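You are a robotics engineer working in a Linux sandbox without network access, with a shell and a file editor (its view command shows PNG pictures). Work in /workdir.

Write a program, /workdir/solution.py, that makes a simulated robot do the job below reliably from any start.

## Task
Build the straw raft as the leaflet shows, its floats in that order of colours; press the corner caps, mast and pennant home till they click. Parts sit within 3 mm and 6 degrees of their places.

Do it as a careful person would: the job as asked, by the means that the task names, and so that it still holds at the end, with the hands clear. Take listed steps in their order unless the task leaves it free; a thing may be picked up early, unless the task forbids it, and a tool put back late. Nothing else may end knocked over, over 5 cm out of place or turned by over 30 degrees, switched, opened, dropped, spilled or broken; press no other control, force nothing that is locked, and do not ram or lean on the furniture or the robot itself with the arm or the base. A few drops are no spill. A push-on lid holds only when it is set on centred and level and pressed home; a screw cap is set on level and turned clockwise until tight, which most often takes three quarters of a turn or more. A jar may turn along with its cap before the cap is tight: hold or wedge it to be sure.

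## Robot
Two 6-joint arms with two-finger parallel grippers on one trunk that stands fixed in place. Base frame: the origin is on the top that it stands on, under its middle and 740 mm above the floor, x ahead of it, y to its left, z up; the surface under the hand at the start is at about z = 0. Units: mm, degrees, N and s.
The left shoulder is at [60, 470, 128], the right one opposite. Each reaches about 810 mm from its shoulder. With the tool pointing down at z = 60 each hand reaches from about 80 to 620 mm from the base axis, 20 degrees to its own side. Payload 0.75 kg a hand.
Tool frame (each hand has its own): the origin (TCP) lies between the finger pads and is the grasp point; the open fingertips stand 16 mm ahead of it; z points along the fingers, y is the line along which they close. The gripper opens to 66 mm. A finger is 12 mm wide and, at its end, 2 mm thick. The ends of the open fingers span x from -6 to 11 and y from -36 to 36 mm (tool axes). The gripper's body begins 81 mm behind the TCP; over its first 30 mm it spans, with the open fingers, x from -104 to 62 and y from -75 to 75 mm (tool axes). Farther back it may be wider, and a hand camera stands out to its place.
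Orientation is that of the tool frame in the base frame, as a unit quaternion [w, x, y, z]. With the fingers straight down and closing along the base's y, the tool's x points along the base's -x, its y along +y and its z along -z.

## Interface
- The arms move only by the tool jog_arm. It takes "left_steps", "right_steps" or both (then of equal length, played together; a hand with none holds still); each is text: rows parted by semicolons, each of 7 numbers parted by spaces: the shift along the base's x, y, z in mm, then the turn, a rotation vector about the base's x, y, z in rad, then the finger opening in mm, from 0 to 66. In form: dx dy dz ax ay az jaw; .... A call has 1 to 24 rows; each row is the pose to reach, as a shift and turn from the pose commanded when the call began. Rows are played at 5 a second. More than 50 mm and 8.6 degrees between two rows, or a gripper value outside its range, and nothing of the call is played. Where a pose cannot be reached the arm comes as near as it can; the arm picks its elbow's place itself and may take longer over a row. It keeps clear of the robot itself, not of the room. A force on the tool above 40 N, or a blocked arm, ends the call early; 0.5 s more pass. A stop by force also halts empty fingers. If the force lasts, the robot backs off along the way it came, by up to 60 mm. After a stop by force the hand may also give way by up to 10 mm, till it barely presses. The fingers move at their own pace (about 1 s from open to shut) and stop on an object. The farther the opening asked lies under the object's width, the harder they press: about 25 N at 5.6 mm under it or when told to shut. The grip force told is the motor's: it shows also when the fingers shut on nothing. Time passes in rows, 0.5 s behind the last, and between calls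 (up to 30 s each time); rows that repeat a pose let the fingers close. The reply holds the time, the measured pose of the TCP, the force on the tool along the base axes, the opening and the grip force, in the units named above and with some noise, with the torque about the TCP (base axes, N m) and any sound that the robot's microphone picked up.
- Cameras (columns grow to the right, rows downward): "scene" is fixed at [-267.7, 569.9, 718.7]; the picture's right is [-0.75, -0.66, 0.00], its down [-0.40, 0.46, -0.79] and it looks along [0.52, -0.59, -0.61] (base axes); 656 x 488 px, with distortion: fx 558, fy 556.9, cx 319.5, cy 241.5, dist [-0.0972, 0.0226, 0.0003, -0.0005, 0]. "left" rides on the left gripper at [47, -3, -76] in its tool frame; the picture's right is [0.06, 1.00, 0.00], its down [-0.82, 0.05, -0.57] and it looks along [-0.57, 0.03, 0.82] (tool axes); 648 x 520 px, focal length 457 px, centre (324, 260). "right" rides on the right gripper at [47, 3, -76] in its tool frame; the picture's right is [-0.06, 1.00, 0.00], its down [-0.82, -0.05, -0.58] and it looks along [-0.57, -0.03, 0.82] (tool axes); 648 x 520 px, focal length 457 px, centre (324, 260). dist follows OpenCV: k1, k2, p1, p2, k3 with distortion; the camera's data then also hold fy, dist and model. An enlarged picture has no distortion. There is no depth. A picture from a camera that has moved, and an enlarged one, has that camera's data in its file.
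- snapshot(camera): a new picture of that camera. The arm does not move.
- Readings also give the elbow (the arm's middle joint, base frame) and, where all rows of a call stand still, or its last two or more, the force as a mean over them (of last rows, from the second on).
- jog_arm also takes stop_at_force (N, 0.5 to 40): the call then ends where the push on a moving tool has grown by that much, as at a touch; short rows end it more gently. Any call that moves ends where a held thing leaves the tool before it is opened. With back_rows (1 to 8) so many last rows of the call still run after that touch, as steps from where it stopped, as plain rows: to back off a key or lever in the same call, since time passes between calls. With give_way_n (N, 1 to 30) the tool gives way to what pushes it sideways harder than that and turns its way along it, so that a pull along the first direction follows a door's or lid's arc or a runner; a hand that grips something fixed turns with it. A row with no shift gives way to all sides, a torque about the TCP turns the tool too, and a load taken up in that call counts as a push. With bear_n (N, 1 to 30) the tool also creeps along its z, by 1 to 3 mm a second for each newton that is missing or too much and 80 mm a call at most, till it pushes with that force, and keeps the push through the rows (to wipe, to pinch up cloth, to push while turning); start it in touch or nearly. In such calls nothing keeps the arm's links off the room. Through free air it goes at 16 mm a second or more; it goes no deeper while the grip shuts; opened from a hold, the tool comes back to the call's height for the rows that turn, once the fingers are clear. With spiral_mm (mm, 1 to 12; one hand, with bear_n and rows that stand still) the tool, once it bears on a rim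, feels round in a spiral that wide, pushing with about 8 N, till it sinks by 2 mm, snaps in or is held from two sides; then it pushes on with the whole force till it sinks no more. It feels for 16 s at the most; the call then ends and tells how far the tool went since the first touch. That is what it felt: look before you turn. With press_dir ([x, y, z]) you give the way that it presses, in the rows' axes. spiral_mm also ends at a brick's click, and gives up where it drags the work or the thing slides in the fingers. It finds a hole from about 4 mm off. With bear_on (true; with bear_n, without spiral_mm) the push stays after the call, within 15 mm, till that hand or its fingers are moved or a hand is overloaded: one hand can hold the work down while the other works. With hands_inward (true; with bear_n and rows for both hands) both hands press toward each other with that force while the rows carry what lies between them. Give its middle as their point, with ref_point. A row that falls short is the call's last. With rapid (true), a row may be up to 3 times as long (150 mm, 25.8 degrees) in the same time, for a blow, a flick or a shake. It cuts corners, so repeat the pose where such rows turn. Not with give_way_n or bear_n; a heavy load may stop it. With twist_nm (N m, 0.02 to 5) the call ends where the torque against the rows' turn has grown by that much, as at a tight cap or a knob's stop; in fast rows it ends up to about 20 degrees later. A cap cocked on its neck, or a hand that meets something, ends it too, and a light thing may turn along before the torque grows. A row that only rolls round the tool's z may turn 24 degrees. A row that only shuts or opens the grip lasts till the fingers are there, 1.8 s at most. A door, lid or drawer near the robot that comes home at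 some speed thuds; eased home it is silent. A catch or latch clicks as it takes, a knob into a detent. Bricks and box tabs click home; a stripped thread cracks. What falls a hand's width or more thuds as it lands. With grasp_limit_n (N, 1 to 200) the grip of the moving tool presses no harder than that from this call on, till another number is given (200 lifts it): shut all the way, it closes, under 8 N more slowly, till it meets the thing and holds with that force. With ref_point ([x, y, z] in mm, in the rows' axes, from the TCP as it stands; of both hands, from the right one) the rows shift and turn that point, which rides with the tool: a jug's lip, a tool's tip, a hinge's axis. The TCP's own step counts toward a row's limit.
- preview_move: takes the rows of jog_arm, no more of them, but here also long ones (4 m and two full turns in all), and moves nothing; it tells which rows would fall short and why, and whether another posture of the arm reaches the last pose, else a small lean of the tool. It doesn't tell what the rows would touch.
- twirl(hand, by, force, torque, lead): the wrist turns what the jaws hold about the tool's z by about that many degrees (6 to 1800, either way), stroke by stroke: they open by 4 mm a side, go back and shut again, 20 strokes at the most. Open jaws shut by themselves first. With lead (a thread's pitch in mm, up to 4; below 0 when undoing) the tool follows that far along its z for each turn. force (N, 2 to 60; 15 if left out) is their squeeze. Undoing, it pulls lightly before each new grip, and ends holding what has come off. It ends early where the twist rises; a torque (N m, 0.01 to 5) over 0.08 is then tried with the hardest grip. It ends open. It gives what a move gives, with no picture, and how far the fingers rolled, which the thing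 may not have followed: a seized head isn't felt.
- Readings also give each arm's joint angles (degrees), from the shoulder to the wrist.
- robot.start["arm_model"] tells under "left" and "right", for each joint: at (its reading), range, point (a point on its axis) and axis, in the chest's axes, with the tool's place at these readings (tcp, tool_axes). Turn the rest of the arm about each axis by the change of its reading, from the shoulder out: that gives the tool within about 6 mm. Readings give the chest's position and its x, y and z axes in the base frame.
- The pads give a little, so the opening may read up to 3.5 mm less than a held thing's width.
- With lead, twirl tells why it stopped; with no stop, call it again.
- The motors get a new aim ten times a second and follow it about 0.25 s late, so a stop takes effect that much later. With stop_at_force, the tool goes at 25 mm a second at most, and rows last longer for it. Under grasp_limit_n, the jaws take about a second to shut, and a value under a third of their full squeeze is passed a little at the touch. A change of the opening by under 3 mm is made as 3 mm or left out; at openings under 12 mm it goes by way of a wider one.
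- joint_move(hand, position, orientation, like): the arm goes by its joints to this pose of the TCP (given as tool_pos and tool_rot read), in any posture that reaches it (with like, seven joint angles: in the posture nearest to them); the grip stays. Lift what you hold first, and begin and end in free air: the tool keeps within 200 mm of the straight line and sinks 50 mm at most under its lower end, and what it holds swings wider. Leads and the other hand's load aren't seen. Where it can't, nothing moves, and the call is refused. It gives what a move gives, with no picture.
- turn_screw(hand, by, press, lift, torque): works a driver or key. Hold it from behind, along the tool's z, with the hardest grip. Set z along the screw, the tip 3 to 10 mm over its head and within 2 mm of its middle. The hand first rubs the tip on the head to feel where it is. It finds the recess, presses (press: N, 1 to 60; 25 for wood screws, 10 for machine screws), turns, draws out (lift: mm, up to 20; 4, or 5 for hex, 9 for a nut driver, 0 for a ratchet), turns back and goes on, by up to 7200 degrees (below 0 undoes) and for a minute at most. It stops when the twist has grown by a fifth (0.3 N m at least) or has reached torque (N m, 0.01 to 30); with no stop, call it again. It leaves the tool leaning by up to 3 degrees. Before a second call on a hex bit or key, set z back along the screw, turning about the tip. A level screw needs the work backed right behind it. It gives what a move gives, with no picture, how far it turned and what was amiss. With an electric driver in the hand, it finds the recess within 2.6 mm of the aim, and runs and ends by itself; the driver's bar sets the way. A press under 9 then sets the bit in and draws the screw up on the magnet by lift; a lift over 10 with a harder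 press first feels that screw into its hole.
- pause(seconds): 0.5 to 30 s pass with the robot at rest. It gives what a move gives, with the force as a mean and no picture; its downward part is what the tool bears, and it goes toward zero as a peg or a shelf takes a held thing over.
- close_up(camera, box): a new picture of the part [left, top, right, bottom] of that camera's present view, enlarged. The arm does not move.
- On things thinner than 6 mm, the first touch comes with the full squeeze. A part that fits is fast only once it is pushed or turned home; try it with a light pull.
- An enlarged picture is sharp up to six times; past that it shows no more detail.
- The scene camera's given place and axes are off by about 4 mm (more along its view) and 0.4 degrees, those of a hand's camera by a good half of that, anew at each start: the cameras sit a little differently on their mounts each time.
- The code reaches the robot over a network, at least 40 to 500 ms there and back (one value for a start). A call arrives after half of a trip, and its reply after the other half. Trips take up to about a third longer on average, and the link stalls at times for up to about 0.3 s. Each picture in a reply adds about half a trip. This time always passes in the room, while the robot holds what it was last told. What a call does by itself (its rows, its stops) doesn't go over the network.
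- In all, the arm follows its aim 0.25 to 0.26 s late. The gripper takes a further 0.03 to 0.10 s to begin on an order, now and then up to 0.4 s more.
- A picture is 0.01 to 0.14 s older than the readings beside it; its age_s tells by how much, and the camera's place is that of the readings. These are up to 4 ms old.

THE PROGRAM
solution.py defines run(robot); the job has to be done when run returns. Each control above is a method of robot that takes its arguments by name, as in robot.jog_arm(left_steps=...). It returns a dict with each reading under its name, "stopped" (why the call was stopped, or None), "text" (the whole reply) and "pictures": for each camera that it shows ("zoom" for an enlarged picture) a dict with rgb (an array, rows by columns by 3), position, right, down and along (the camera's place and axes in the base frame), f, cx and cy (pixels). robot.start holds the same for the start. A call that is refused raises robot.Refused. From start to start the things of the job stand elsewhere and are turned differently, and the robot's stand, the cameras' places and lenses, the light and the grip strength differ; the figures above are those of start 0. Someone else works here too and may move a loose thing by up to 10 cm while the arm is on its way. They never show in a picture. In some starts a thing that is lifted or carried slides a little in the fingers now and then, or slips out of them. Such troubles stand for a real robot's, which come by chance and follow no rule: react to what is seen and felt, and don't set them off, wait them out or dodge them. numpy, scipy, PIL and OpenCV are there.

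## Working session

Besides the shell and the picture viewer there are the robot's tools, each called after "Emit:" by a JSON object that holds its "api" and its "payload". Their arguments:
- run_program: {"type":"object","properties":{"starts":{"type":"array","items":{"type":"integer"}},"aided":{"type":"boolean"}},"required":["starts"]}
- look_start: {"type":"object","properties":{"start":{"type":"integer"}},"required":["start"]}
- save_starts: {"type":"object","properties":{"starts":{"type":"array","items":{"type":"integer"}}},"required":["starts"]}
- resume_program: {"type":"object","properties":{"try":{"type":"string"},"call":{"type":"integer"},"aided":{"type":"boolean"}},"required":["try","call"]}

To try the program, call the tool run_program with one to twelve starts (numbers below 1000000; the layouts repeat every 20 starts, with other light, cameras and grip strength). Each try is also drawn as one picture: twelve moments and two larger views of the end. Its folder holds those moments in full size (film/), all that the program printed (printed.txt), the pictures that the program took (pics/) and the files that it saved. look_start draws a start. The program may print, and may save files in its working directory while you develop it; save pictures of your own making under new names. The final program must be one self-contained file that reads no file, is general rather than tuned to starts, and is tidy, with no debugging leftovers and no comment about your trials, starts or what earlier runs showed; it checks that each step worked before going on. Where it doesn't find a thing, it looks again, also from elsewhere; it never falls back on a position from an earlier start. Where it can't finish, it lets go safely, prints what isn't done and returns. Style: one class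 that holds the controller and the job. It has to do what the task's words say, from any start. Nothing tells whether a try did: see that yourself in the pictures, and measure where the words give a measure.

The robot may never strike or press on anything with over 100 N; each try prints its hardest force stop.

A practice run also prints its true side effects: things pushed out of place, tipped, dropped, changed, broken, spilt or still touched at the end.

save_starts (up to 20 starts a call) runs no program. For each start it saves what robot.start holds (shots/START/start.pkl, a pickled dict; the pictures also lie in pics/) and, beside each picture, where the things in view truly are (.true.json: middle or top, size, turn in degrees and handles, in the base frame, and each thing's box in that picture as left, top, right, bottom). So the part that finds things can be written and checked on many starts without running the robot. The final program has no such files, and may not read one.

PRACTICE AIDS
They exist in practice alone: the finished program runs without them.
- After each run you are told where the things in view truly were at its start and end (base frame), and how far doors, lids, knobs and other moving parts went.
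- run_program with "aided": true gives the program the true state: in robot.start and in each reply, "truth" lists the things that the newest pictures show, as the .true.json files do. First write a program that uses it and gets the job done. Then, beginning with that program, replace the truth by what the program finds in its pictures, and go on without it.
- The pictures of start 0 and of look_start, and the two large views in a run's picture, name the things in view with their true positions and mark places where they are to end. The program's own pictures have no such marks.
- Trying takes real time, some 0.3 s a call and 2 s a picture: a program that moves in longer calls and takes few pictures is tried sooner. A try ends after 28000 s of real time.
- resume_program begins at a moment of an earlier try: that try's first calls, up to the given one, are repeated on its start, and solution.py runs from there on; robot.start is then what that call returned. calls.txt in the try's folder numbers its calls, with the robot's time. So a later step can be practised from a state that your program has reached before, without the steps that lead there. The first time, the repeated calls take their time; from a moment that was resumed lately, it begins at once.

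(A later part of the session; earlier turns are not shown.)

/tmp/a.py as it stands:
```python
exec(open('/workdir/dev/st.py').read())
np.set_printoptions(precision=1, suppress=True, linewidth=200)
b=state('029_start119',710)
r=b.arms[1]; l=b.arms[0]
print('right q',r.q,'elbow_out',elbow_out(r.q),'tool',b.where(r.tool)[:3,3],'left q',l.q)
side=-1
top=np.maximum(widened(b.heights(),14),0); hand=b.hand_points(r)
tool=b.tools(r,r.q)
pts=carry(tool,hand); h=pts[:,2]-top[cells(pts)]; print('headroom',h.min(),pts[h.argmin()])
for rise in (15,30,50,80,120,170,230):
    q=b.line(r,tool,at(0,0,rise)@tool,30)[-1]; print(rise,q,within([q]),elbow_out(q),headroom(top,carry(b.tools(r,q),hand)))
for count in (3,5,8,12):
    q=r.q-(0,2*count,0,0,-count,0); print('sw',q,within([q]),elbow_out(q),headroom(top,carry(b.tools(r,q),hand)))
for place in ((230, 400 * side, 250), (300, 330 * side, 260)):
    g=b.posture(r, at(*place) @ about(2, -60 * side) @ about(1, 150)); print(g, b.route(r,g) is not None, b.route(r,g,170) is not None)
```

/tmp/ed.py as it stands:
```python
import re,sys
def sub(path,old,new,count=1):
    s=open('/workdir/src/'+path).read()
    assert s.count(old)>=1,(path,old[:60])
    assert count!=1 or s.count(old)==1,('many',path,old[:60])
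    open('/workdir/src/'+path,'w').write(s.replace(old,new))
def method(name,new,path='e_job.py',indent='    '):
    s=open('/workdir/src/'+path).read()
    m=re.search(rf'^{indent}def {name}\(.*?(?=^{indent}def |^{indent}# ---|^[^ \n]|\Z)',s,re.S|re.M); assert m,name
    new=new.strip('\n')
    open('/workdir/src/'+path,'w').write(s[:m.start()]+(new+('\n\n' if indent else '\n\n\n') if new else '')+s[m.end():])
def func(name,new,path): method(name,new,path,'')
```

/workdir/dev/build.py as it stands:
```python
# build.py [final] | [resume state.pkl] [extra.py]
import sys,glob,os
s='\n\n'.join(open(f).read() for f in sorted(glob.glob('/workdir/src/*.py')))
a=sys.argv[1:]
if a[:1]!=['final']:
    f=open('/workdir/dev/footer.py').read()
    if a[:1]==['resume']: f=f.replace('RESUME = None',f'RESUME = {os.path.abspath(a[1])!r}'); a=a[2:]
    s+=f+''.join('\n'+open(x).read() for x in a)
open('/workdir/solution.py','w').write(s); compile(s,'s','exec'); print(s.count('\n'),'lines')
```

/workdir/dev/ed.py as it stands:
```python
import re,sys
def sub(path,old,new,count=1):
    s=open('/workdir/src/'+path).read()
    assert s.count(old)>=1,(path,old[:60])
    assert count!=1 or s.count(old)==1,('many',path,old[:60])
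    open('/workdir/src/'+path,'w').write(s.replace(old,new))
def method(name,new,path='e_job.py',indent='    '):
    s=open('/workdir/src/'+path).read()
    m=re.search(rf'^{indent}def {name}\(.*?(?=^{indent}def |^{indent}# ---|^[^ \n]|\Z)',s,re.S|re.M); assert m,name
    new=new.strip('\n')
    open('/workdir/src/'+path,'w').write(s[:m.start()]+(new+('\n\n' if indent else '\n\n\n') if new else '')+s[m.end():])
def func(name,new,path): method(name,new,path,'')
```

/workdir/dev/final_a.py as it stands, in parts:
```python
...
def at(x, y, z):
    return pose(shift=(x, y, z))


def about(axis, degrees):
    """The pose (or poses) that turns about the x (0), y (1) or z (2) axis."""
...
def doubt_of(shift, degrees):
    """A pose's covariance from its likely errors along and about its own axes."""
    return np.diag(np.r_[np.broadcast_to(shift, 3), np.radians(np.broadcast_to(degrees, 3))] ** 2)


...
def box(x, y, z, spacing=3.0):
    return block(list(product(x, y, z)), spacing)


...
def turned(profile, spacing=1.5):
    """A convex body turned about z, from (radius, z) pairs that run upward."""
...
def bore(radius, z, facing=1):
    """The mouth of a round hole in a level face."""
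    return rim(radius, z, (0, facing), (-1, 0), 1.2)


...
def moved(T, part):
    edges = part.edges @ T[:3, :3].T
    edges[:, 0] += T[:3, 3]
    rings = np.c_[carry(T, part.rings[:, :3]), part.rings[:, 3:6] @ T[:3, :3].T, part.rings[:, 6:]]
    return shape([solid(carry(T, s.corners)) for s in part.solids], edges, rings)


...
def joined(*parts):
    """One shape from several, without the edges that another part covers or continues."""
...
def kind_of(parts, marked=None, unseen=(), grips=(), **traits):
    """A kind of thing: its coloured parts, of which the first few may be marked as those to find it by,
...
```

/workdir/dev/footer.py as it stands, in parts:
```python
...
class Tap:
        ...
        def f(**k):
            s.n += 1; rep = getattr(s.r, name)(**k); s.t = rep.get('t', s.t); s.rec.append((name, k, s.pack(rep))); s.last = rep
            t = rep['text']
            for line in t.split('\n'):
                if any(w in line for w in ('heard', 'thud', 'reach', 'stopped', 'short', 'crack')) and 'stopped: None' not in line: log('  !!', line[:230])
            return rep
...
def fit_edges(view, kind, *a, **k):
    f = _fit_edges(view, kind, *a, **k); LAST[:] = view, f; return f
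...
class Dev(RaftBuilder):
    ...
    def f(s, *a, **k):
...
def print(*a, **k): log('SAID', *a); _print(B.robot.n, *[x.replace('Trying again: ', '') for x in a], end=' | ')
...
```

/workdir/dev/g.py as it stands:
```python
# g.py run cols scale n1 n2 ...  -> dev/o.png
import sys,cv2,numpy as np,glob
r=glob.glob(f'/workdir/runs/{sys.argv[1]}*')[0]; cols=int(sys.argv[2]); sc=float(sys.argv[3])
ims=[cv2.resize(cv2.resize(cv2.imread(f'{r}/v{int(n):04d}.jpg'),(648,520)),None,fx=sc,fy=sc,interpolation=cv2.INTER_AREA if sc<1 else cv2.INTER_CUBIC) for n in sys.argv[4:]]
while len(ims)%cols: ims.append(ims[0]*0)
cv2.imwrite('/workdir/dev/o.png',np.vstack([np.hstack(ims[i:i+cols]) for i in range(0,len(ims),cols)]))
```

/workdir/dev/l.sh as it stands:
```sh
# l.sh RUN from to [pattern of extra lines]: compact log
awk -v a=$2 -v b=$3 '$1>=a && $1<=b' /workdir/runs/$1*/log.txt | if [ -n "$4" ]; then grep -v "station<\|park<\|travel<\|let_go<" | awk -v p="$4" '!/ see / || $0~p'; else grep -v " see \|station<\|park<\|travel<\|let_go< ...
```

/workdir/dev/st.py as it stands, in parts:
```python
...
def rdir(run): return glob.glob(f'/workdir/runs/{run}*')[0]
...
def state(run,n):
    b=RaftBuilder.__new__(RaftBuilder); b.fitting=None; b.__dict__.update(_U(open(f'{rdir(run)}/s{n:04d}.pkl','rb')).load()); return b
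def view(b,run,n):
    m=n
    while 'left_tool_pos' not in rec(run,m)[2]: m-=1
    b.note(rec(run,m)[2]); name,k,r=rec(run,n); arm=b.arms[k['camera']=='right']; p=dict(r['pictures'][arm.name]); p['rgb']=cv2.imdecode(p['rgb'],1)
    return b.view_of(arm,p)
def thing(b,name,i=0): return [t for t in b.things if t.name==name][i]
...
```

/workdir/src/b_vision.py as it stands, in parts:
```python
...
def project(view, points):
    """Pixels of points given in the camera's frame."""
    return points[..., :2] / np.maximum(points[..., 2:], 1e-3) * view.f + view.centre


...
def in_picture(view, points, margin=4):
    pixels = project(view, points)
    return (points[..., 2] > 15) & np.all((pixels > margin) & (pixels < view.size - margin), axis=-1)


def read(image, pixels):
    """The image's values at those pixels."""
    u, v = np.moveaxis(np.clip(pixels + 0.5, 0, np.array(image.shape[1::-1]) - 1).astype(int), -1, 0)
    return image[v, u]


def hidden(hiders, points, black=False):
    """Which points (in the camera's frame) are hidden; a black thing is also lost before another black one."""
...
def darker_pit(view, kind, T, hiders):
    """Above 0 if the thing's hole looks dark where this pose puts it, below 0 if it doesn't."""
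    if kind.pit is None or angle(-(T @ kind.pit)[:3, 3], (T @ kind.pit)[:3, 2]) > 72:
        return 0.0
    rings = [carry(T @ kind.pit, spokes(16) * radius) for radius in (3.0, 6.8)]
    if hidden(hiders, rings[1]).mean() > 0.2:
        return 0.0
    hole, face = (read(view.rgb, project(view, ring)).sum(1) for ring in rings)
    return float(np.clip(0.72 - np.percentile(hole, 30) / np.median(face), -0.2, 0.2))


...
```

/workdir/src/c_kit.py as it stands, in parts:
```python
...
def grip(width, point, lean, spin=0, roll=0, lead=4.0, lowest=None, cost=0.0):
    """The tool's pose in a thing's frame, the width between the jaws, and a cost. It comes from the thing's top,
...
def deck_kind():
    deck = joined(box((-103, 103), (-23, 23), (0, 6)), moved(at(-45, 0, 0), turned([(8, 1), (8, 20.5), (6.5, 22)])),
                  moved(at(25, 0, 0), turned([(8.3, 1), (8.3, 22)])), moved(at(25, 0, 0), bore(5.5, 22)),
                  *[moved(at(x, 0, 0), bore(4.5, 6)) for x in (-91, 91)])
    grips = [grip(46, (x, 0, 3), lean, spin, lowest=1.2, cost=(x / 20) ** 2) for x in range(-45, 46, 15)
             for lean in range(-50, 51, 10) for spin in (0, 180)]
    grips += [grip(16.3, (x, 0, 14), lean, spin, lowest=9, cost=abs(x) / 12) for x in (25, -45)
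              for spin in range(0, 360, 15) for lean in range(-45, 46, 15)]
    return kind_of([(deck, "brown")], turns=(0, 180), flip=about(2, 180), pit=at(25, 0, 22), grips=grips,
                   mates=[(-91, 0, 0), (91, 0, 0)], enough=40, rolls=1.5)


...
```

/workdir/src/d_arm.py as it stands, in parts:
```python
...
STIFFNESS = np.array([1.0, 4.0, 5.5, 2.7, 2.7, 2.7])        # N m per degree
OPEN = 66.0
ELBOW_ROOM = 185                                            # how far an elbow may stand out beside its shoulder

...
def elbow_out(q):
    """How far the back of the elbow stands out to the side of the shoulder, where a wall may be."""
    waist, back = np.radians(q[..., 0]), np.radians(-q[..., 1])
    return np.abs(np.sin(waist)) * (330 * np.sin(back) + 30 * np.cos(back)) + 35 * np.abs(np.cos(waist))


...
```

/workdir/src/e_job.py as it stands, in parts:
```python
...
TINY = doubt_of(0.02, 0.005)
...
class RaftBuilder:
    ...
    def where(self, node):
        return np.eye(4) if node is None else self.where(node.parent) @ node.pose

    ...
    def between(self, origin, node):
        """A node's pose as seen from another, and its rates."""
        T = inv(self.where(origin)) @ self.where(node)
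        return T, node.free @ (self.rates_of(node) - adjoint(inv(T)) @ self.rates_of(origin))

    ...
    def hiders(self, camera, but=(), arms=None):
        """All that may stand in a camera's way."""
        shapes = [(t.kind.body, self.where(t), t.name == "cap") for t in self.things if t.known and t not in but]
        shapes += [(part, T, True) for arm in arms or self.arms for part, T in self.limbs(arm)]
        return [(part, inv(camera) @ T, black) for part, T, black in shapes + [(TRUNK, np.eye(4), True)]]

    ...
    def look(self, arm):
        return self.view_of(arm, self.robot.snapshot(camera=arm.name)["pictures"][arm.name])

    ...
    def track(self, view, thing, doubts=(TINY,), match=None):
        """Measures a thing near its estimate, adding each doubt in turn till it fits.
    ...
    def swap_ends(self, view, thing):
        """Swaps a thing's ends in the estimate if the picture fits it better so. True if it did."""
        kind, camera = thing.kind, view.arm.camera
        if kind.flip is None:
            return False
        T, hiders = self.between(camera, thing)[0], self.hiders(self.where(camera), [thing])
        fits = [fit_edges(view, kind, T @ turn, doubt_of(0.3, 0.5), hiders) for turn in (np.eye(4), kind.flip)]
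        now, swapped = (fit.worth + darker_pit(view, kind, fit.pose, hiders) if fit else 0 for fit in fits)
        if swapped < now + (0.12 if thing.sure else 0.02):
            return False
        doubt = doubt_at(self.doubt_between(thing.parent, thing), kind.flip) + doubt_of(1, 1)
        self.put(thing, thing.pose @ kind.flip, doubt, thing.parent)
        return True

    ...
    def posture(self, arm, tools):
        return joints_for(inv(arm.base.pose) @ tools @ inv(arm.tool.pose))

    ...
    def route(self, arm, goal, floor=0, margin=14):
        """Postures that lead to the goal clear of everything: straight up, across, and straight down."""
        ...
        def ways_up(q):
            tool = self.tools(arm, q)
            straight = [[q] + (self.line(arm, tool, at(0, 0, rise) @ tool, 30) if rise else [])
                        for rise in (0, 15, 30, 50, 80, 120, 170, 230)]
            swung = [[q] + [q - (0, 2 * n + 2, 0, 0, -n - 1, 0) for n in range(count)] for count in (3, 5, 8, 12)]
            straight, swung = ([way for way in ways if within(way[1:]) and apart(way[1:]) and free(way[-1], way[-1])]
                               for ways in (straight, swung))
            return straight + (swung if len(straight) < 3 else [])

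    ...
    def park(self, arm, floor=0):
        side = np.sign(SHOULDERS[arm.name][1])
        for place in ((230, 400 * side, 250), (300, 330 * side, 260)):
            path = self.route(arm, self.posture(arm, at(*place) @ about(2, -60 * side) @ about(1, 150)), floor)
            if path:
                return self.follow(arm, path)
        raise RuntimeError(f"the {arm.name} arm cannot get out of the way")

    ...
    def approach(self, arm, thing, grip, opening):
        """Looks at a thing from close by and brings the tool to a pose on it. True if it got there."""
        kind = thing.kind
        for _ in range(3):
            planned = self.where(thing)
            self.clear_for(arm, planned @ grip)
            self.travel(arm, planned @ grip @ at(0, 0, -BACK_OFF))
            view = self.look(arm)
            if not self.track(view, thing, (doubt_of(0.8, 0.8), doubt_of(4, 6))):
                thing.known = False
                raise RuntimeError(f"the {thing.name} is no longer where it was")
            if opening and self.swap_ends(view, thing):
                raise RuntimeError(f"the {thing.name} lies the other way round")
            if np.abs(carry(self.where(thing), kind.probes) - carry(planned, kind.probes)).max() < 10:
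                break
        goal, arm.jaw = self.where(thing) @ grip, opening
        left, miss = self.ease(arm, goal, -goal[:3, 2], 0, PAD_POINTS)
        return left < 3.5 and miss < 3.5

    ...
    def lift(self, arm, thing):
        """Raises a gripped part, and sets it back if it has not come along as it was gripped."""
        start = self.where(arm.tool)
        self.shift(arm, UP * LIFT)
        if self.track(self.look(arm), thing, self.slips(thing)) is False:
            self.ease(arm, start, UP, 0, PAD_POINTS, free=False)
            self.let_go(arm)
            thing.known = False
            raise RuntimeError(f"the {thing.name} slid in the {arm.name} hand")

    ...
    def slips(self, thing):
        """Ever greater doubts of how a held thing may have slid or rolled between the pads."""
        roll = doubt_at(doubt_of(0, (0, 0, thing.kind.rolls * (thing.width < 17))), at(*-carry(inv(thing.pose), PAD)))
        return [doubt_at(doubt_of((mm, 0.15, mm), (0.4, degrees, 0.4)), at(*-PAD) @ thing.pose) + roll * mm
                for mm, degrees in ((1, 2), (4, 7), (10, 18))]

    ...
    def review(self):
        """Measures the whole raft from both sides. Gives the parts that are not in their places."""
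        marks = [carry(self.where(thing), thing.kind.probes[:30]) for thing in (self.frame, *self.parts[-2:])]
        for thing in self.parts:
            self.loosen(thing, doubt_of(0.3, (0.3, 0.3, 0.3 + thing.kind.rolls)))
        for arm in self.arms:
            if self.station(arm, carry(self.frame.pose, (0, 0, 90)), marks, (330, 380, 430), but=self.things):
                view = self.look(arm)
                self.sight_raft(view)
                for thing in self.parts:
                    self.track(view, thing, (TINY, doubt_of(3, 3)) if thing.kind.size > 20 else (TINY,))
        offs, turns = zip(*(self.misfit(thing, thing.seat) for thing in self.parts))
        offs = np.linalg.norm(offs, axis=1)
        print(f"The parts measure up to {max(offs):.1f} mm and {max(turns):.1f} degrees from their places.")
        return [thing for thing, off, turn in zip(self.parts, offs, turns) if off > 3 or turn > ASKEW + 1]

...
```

```bash
cd /workdir && python3 - <<'E'
exec(open('dev/ed.py').read())
sub('b_vision.py','''    if hidden(hiders, rings[1]).mean() > 0.2:
        return 0.0
    hole, face = (read(view.rgb, project(view, ring)).sum(1) for ring in rings)
    return float(np.clip(0.72 - np.percentile(hole, 30) / np.median(face), -0.2, 0.2))
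''','''    if hidden(hiders, rings[1]).mean() > 0.2 or not in_picture(view, rings[0]).all():
        return 0.0
    hole, face = (read(view.rgb, project(view, ring)).sum(1) for ring in rings)
    darkness = np.percentile(hole, 30) / np.percentile(face, 50 if kind.colour == "black" else 20)
    return float(np.clip(0.72 - darkness, -0.2, 0.2))
''')
sub('e_job.py','(0.12 if thing.sure else 0.02)','(0.09 if thing.sure else 0.02)')
sub('e_job.py','''            swung = [[q] + [q - (0, 2 * n + 2, 0, 0, -n - 1, 0) for n in range(count)] for count in (3, 5, 8, 12)]
''','''            swung = [list(q + np.outer(range(count), swing)) for swing in SWINGS for count in (4, 6, 9, 13, 18)]
''')
sub('d_arm.py','''OPEN = 66.0
''','''SWINGS = (0, -2, 0, 0, 1, 0), (0, 0, -2.5, 0, 2, 0)         # steps that raise the hand by the shoulder or by the elbow
OPEN = 66.0
''')
sub('e_job.py','''        if self.track(self.look(arm), thing, self.slips(thing)) is False:
''','''        view = self.look(arm)
        if self.track(view, thing, self.slips(thing)) is False and not self.track(view, thing, match=0.4):
''')
E
sed -i 's/^b=state.*/b=state("029_start119",710)/' /tmp/a.py; python3 dev/build.py >/dev/null; cat dev/lib.py | head; python3 /tmp/a.py | tail -2
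cat > /tmp/d.py <<'E'
exec(open('/workdir/dev/st.py').read())
import time
for n in (710,753,757,797,801,802):
    b=state('029_start119',n); r=b.arms[1]; t=time.time()
    g=b.posture(r, at(230,-400,250) @ about(2, 60) @ about(1, 150)); p=b.route(r,g,170); print(n, r.q.round(), p and len(p), p and max(elbow_out(q) for q in p), time.time()-t)
E
python3 /tmp/d.py; grep -h "MISS" runs/02[79]*/log.txt | grep -v -E "frame|board|leaflet" | head -0; for f in runs/029*/log.txt; do grep -A2 "grasp<" $f | grep -E "see|MISS" | awk '{print $5,$6,$7,$8}' | tr '\n' ';'; done
```

```text
import glob,pickle,json,sys,time,os
t0=time.time()
for f in sorted(glob.glob('/workdir/src/*.py')): exec(compile(open(f).read(),f[9:],'exec'))
np.set_printoptions(precision=2,suppress=True,linewidth=200)
def draw(view,fit,im=None,sc=1,col=None):
    if im is None: im=cv2.resize(np.clip(view.rgb[:,:,::-1],0,255).astype(np.uint8),None,fx=sc,fy=sc,interpolation=cv2.INTER_CUBIC)
    if fit is None: return im
    sam=fit.samples
    for p,i,s in zip(project(view,carry(fit.pose,sam.place)),sam.inner,fit.share):
        c=col or ((0,0,255) if s<0.1 else (255,255,0) if i else (0,255,0))
[-13.1 -54.1 130.1  28.7  93.3 -68.7] True True
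[ 18.7 -38.3 121.5  19.8  73.6 -43.1] True True
710 [ 99. -26. 148. -27.  61. 107.] 27 174.5763014131458 0.25515127182006836
753 [ 98. -27. 148. -26.  60. 107.] 27 180.13209890012328 0.2764716148376465
757 [ 98. -27. 148. -26.  60. 107.] 27 180.24583387724712 0.25145888328552246
797 [ 98. -26. 148. -26.  60. 108.] 17 177.30944508021503 0.2784078121185303
801 [ 98. -27. 148. -26.  60. 108.] 20 177.63027752984945 0.22029972076416016
802 [ 99. -26. 148. -26.  60. 108.] 22 176.98625017989252 0.2818429470062256
red float n74 m0.92;yellow float n75 m0.90;blue float n75 m0.92;blue float n75 m0.97;yellow float n74 m0.71;red float n74 m0.97;bar n74 m1.00 d[-0.1;bar n148 m1.00 d[-0.1;cap n79 m0.66 d[-0.2;cap n52 m1.00 d[;cap n53 m1.00 d[;cap n42 m1.00 d[;cap n62 m1.00 d[-0.1;deck n145 m0.70 d[-0.1;ring n90 m0.90 d[;mast n48 m0.95 d[-0.3;sail n138 m0.65 d[-0.1;pennant n104 m0.91 d[-0.3;red float n73 m0.95;yellow float n67 m0.93;blue float n75 m0.95;blue float n73 m0.93;yellow float n75 m0.73;red float n75 m0.93;bar n148 m1.00 d[-0.;bar n47 m0.93 d[;cap n55 m1.00 d[-0.1;cap n55 m0.96 d[-0.2;cap n55 m1.00 d[-0.;cap n55 m1.00 d[-0.2;deck n116 m0.49 ;deck n115 m0.14 ;deck n119 m0.31 ;
```

```bash
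cd /workdir && python3 dev/g.py 029_start119 2 1 693 735; W=200 bash dev/l.sh 029_start119 730 740; grep -E "^7(22|35|36|37) " runs/029_start119/log.txt | cut -c1-200
```

```text
732 ease 0: 54/3.0s2.1 34/2.7s0.6 25/0.8 19/0.3 14/0.3 11/0.4 9/0.5 6/0.8 4/0.3 1/0.9 -1/0.6
733 grasp<720 right deck k0 tcp[ 162 -278 29] lean21 w16.2 f[-2 0 6]
735 MISS r735 deck n115 m0.14
722   774    see r722 deck n292 m0.61 d[-2.1 -0.1  2.8][ 2.7  0.3 -0.1] sd1.0>[0.1 0.1 0.1][0.3 0.1 0.1]
722   774    ends deck 0.32+0.20 0.25+0.00
735   786   MISS r735 deck n115 m0.14
```

View /workdir/dev/o.png

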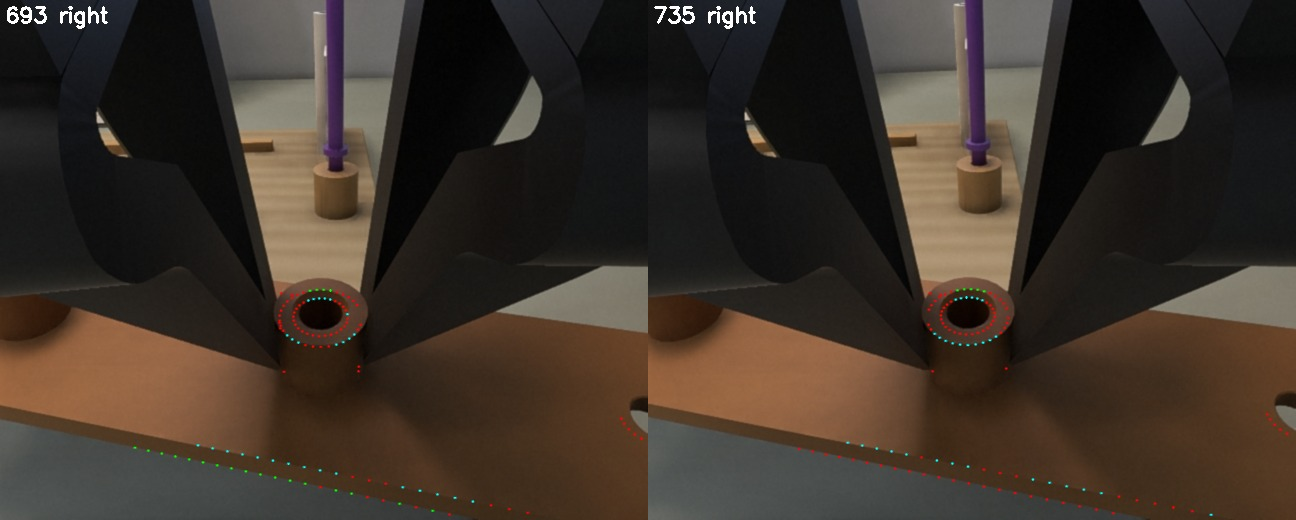

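```bash
cd /workdir && cat > /tmp/e.py <<'E'
exec(open('/workdir/dev/st.py').read())
cases=[('029_start119',676,678),('026_start86',None,625),('026_start81',None,639),('026_start90',None,652),('026_start69',None,718),('026_start91',None,596),('025_start62',None,667)]
V=[]
for run,s,n in cases:
    s=s or max(k for k in (int(f[-8:-4]) for f in glob.glob(rdir(run)+'/s0*.pkl')) if k<n)
    b=state(run,s); v=view(b,run,n); t=thing(b,'deck'); b.track(v,t,(doubt_of(0.8,0.8),doubt_of(4,6)))
    V.append((v,b.between(v.arm.camera,t)[0],b.hiders(b.where(v.arm.camera),[t])))
def kind(ro=8.3,ri=5.5,h=22,x=25,re=4.5,xe=91,rp=8,hp=22,xp=-45):
    return kind_of([(joined(box((-103, 103), (-23, 23), (0, 6)), moved(at(xp, 0, 0), turned([(rp, 1), (rp, hp-1.5), (rp-1.5, hp)])),
                  moved(at(x, 0, 0), turned([(ro, 1), (ro, h)])), moved(at(x, 0, 0), bore(ri, h)),
                  *[moved(at(e, 0, 0), bore(re, 6)) for e in (-xe, xe)]),'brown')],enough=40)
def worth(**k):
    K=kind(**k); return np.array([fit_edges(v,K,T,doubt_of(.2,.2),h).share.sum() for v,T,h in V])
base=worth()
for name,vals in dict(ro=(8,8.6,9,9.3),ri=(4.2,4.6,5,5.3,5.8),h=(20,21,23,24),x=(24.5,25.5),re=(4.2,4.8,5.2),rp=(7.5,8.4,9),hp=(20,21,23),xp=(-45.6,-44.5)).items():
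    print(name,*[f'{x}:{(worth(**{name:x})-base).mean():+.1f}' for x in vals])
E
python3 /tmp/e.py
```

```text
ro 8:-0.8 8.6:+4.4 9:+14.2 9.3:+3.5
ri 4.2:-1.3 4.6:-3.3 5:-4.7 5.3:-1.3 5.8:-4.2
h 20:-3.6 21:-1.8 23:-2.8 24:-4.8
x 24.5:-1.4 25.5:-2.3
re 4.2:-4.6 4.8:-2.9 5.2:-10.4
rp 7.5:-4.8 8.4:+3.6 9:-1.7
hp 20:-3.7 21:-0.0 23:-3.8
xp -45.6:-1.3 -44.5:-0.6
```

```bash
cd /workdir && sed -i 's/def kind(ro=8.3/def kind(ro=9/; s/^for name,vals in .*/for name,vals in dict(ro=(8.8,9.15),ri=(4.0,4.2,4.4,4.6,5,5.3,5.8),h=(21,21.5,22.5),x=(24.7,25.3),rp=(8.25,8.5,8.7),hp=(21.5,22.5),xp=(-45.3,-44.7)).items():/' /tmp/e.py; python3 /tmp/e.py
```

```text
ro 8.8:-2.5 9.15:-5.8
ri 4.0:-6.2 4.2:-6.2 4.4:-5.7 4.6:-5.7 5:-5.2 5.3:-0.9 5.8:-7.2
h 21:-11.4 21.5:-4.6 22.5:-2.5
x 24.7:-2.2 25.3:-2.0
rp 8.25:+1.2 8.5:+3.1 8.7:+1.1
hp 21.5:-1.4 22.5:-2.1
xp -45.3:-0.8 -44.7:-1.2
```

```bash
cd /workdir && python3 - <<'E'
exec(open('dev/ed.py').read())
sub('c_kit.py','''    deck = joined(box((-103, 103), (-23, 23), (0, 6)), moved(at(-45, 0, 0), turned([(8, 1), (8, 20.5), (6.5, 22)])),
                  moved(at(25, 0, 0), turned([(8.3, 1), (8.3, 22)])), moved(at(25, 0, 0), bore(5.5, 22)),
''','''    deck = joined(box((-103, 103), (-23, 23), (0, 6)), moved(at(-45, 0, 0), turned([(8.5, 1), (8.5, 20.5), (7, 22)])),
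                  moved(at(25, 0, 0), turned([(9, 1), (9, 22)])), moved(at(25, 0, 0), bore(5.5, 22)),
''')
sub('c_kit.py','grip(16.3, (x, 0, 14)','grip(16.8, (x, 0, 14)')
sub('e_job.py','''        view = self.look(arm)
        if self.track(view, thing, self.slips(thing)) is False and not self.track(view, thing, match=0.4):
''','''        if self.track(self.look(arm), thing, self.slips(thing)) is False and thing.name == "mast":
''')
sub('e_job.py','"""Raises a gripped part, and sets it back if it has not come along as it was gripped."""','"""Raises a gripped part. A mast that has slid in the fingers may not clear its stand, and is set back."""')
sub('e_job.py','(TINY, doubt_of(3, 3)) if thing.kind.size > 20 else (TINY,))','(TINY,) if thing.seat.on == "frame" else (TINY, doubt_of(3, 3)))')
sub('e_job.py','''        for place in ((230, 400 * side, 250), (300, 330 * side, 260)):
            path = self.route(arm, self.posture(arm, at(*place) @ about(2, -60 * side) @ about(1, 150)), floor)
''','''        for height, place in product((floor, 0), ((230, 400 * side, 250), (300, 330 * side, 260))):
            path = self.route(arm, self.posture(arm, at(*place) @ about(2, -60 * side) @ about(1, 150)), height)
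''')
E
python3 dev/build.py; cat dev/all.sh; bash dev/all.sh 2>&1 | tail -25 | cut -c1-200
```

```text
2057 lines
cd /workdir; (python3 dev/fake.py 0 1 2 3 4 5 6 7 8 9 > /tmp/f1.txt 2>&1 & python3 dev/fake.py 10 11 12 13 14 15 16 17 18 19 > /tmp/f2.txt 2>&1; wait); cat /tmp/f1.txt /tmp/f2.txt | cut -c1-200 | sed 's/Trying again: //; s/  */ /g'
== 7: cpu 22 robot 852 calls 678 pics 123 bar r lean 30 ODD w8 k0; deck r lean 15 ODD w16.8 k0
The parts measure up to 0.6 mm and 1.2 degrees from their places.
== 8: cpu 22 robot 869 calls 688 pics 123 bar r lean 30 ODD w8 k0
The parts measure up to 0.2 mm and 1.3 degrees from their places.
== 9: cpu 22 robot 874 calls 686 pics 123 bar r lean 30 ODD w8 k0; deck r lean 15 ODD w16.8 k0
The parts measure up to 0.5 mm and 1.7 degrees from their places.
== 10: cpu 20 robot 858 calls 680 pics 123 bar r lean 30 ODD w8 k0; cap l lean 20 ODD w16 k2
The parts measure up to 0.3 mm and 1.7 degrees from their places.
== 11: cpu 21 robot 874 calls 684 pics 123 deck r lean 30 ODD w16.8 k0
The parts measure up to 0.3 mm and 1.6 degrees from their places.
== 12: cpu 21 robot 859 calls 681 pics 123 bar r lean 30 ODD w8 k0; deck r lean 15 ODD w16.8 k0
The parts measure up to 1.2 mm and 0.6 degrees from their places.
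== 13: cpu 23 robot 839 calls 664 pics 123 cap l lean 30 ODD w16 k7; deck r lean 30 ODD w16.8 k0
The parts measure up to 0.5 mm and 0.7 degrees from their places.
== 14: cpu 21 robot 810 calls 653 pics 123 bar l lean 30 ODD w8 k0
The parts measure up to 0.2 mm and 0.6 degrees from their places.
== 15: cpu 22 robot 850 calls 670 pics 123 bar r lean 30 ODD w8 k0; deck r lean 15 ODD w16.8 k0
The parts measure up to 0.5 mm and 1.1 degrees from their places.
== 16: cpu 21 robot 817 calls 659 pics 123 deck r lean 0 ODD w16.8 k0
The parts measure up to 0.6 mm and 0.6 degrees from their places.
== 17: cpu 22 robot 828 calls 661 pics 123 bar l lean 30 ODD w8 k0; deck r lean 15 ODD w16.8 k0
The parts measure up to 0.4 mm and 1.7 degrees from their places.
== 18: cpu 20 robot 866 calls 687 pics 123 deck r lean 30 ODD w16.8 k0
The parts measure up to 0.5 mm and 0.6 degrees from their places.
== 19: cpu 21 robot 835 calls 657 pics 123 bar r lean 16 ODD w8 k0
```

```bash
cd /workdir && cat /tmp/f1.txt /tmp/f2.txt | grep -v -E "^==|parts measure" | cut -c1-200; grep -c == /tmp/f1.txt /tmp/f2.txt; python3 dev/build.py final; awk 'length>120' solution.py | wc -l; cp solution.py dev/final_b.py
```

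```text
/tmp/f1.txt:10
/tmp/f2.txt:10
1936 lines
0
```

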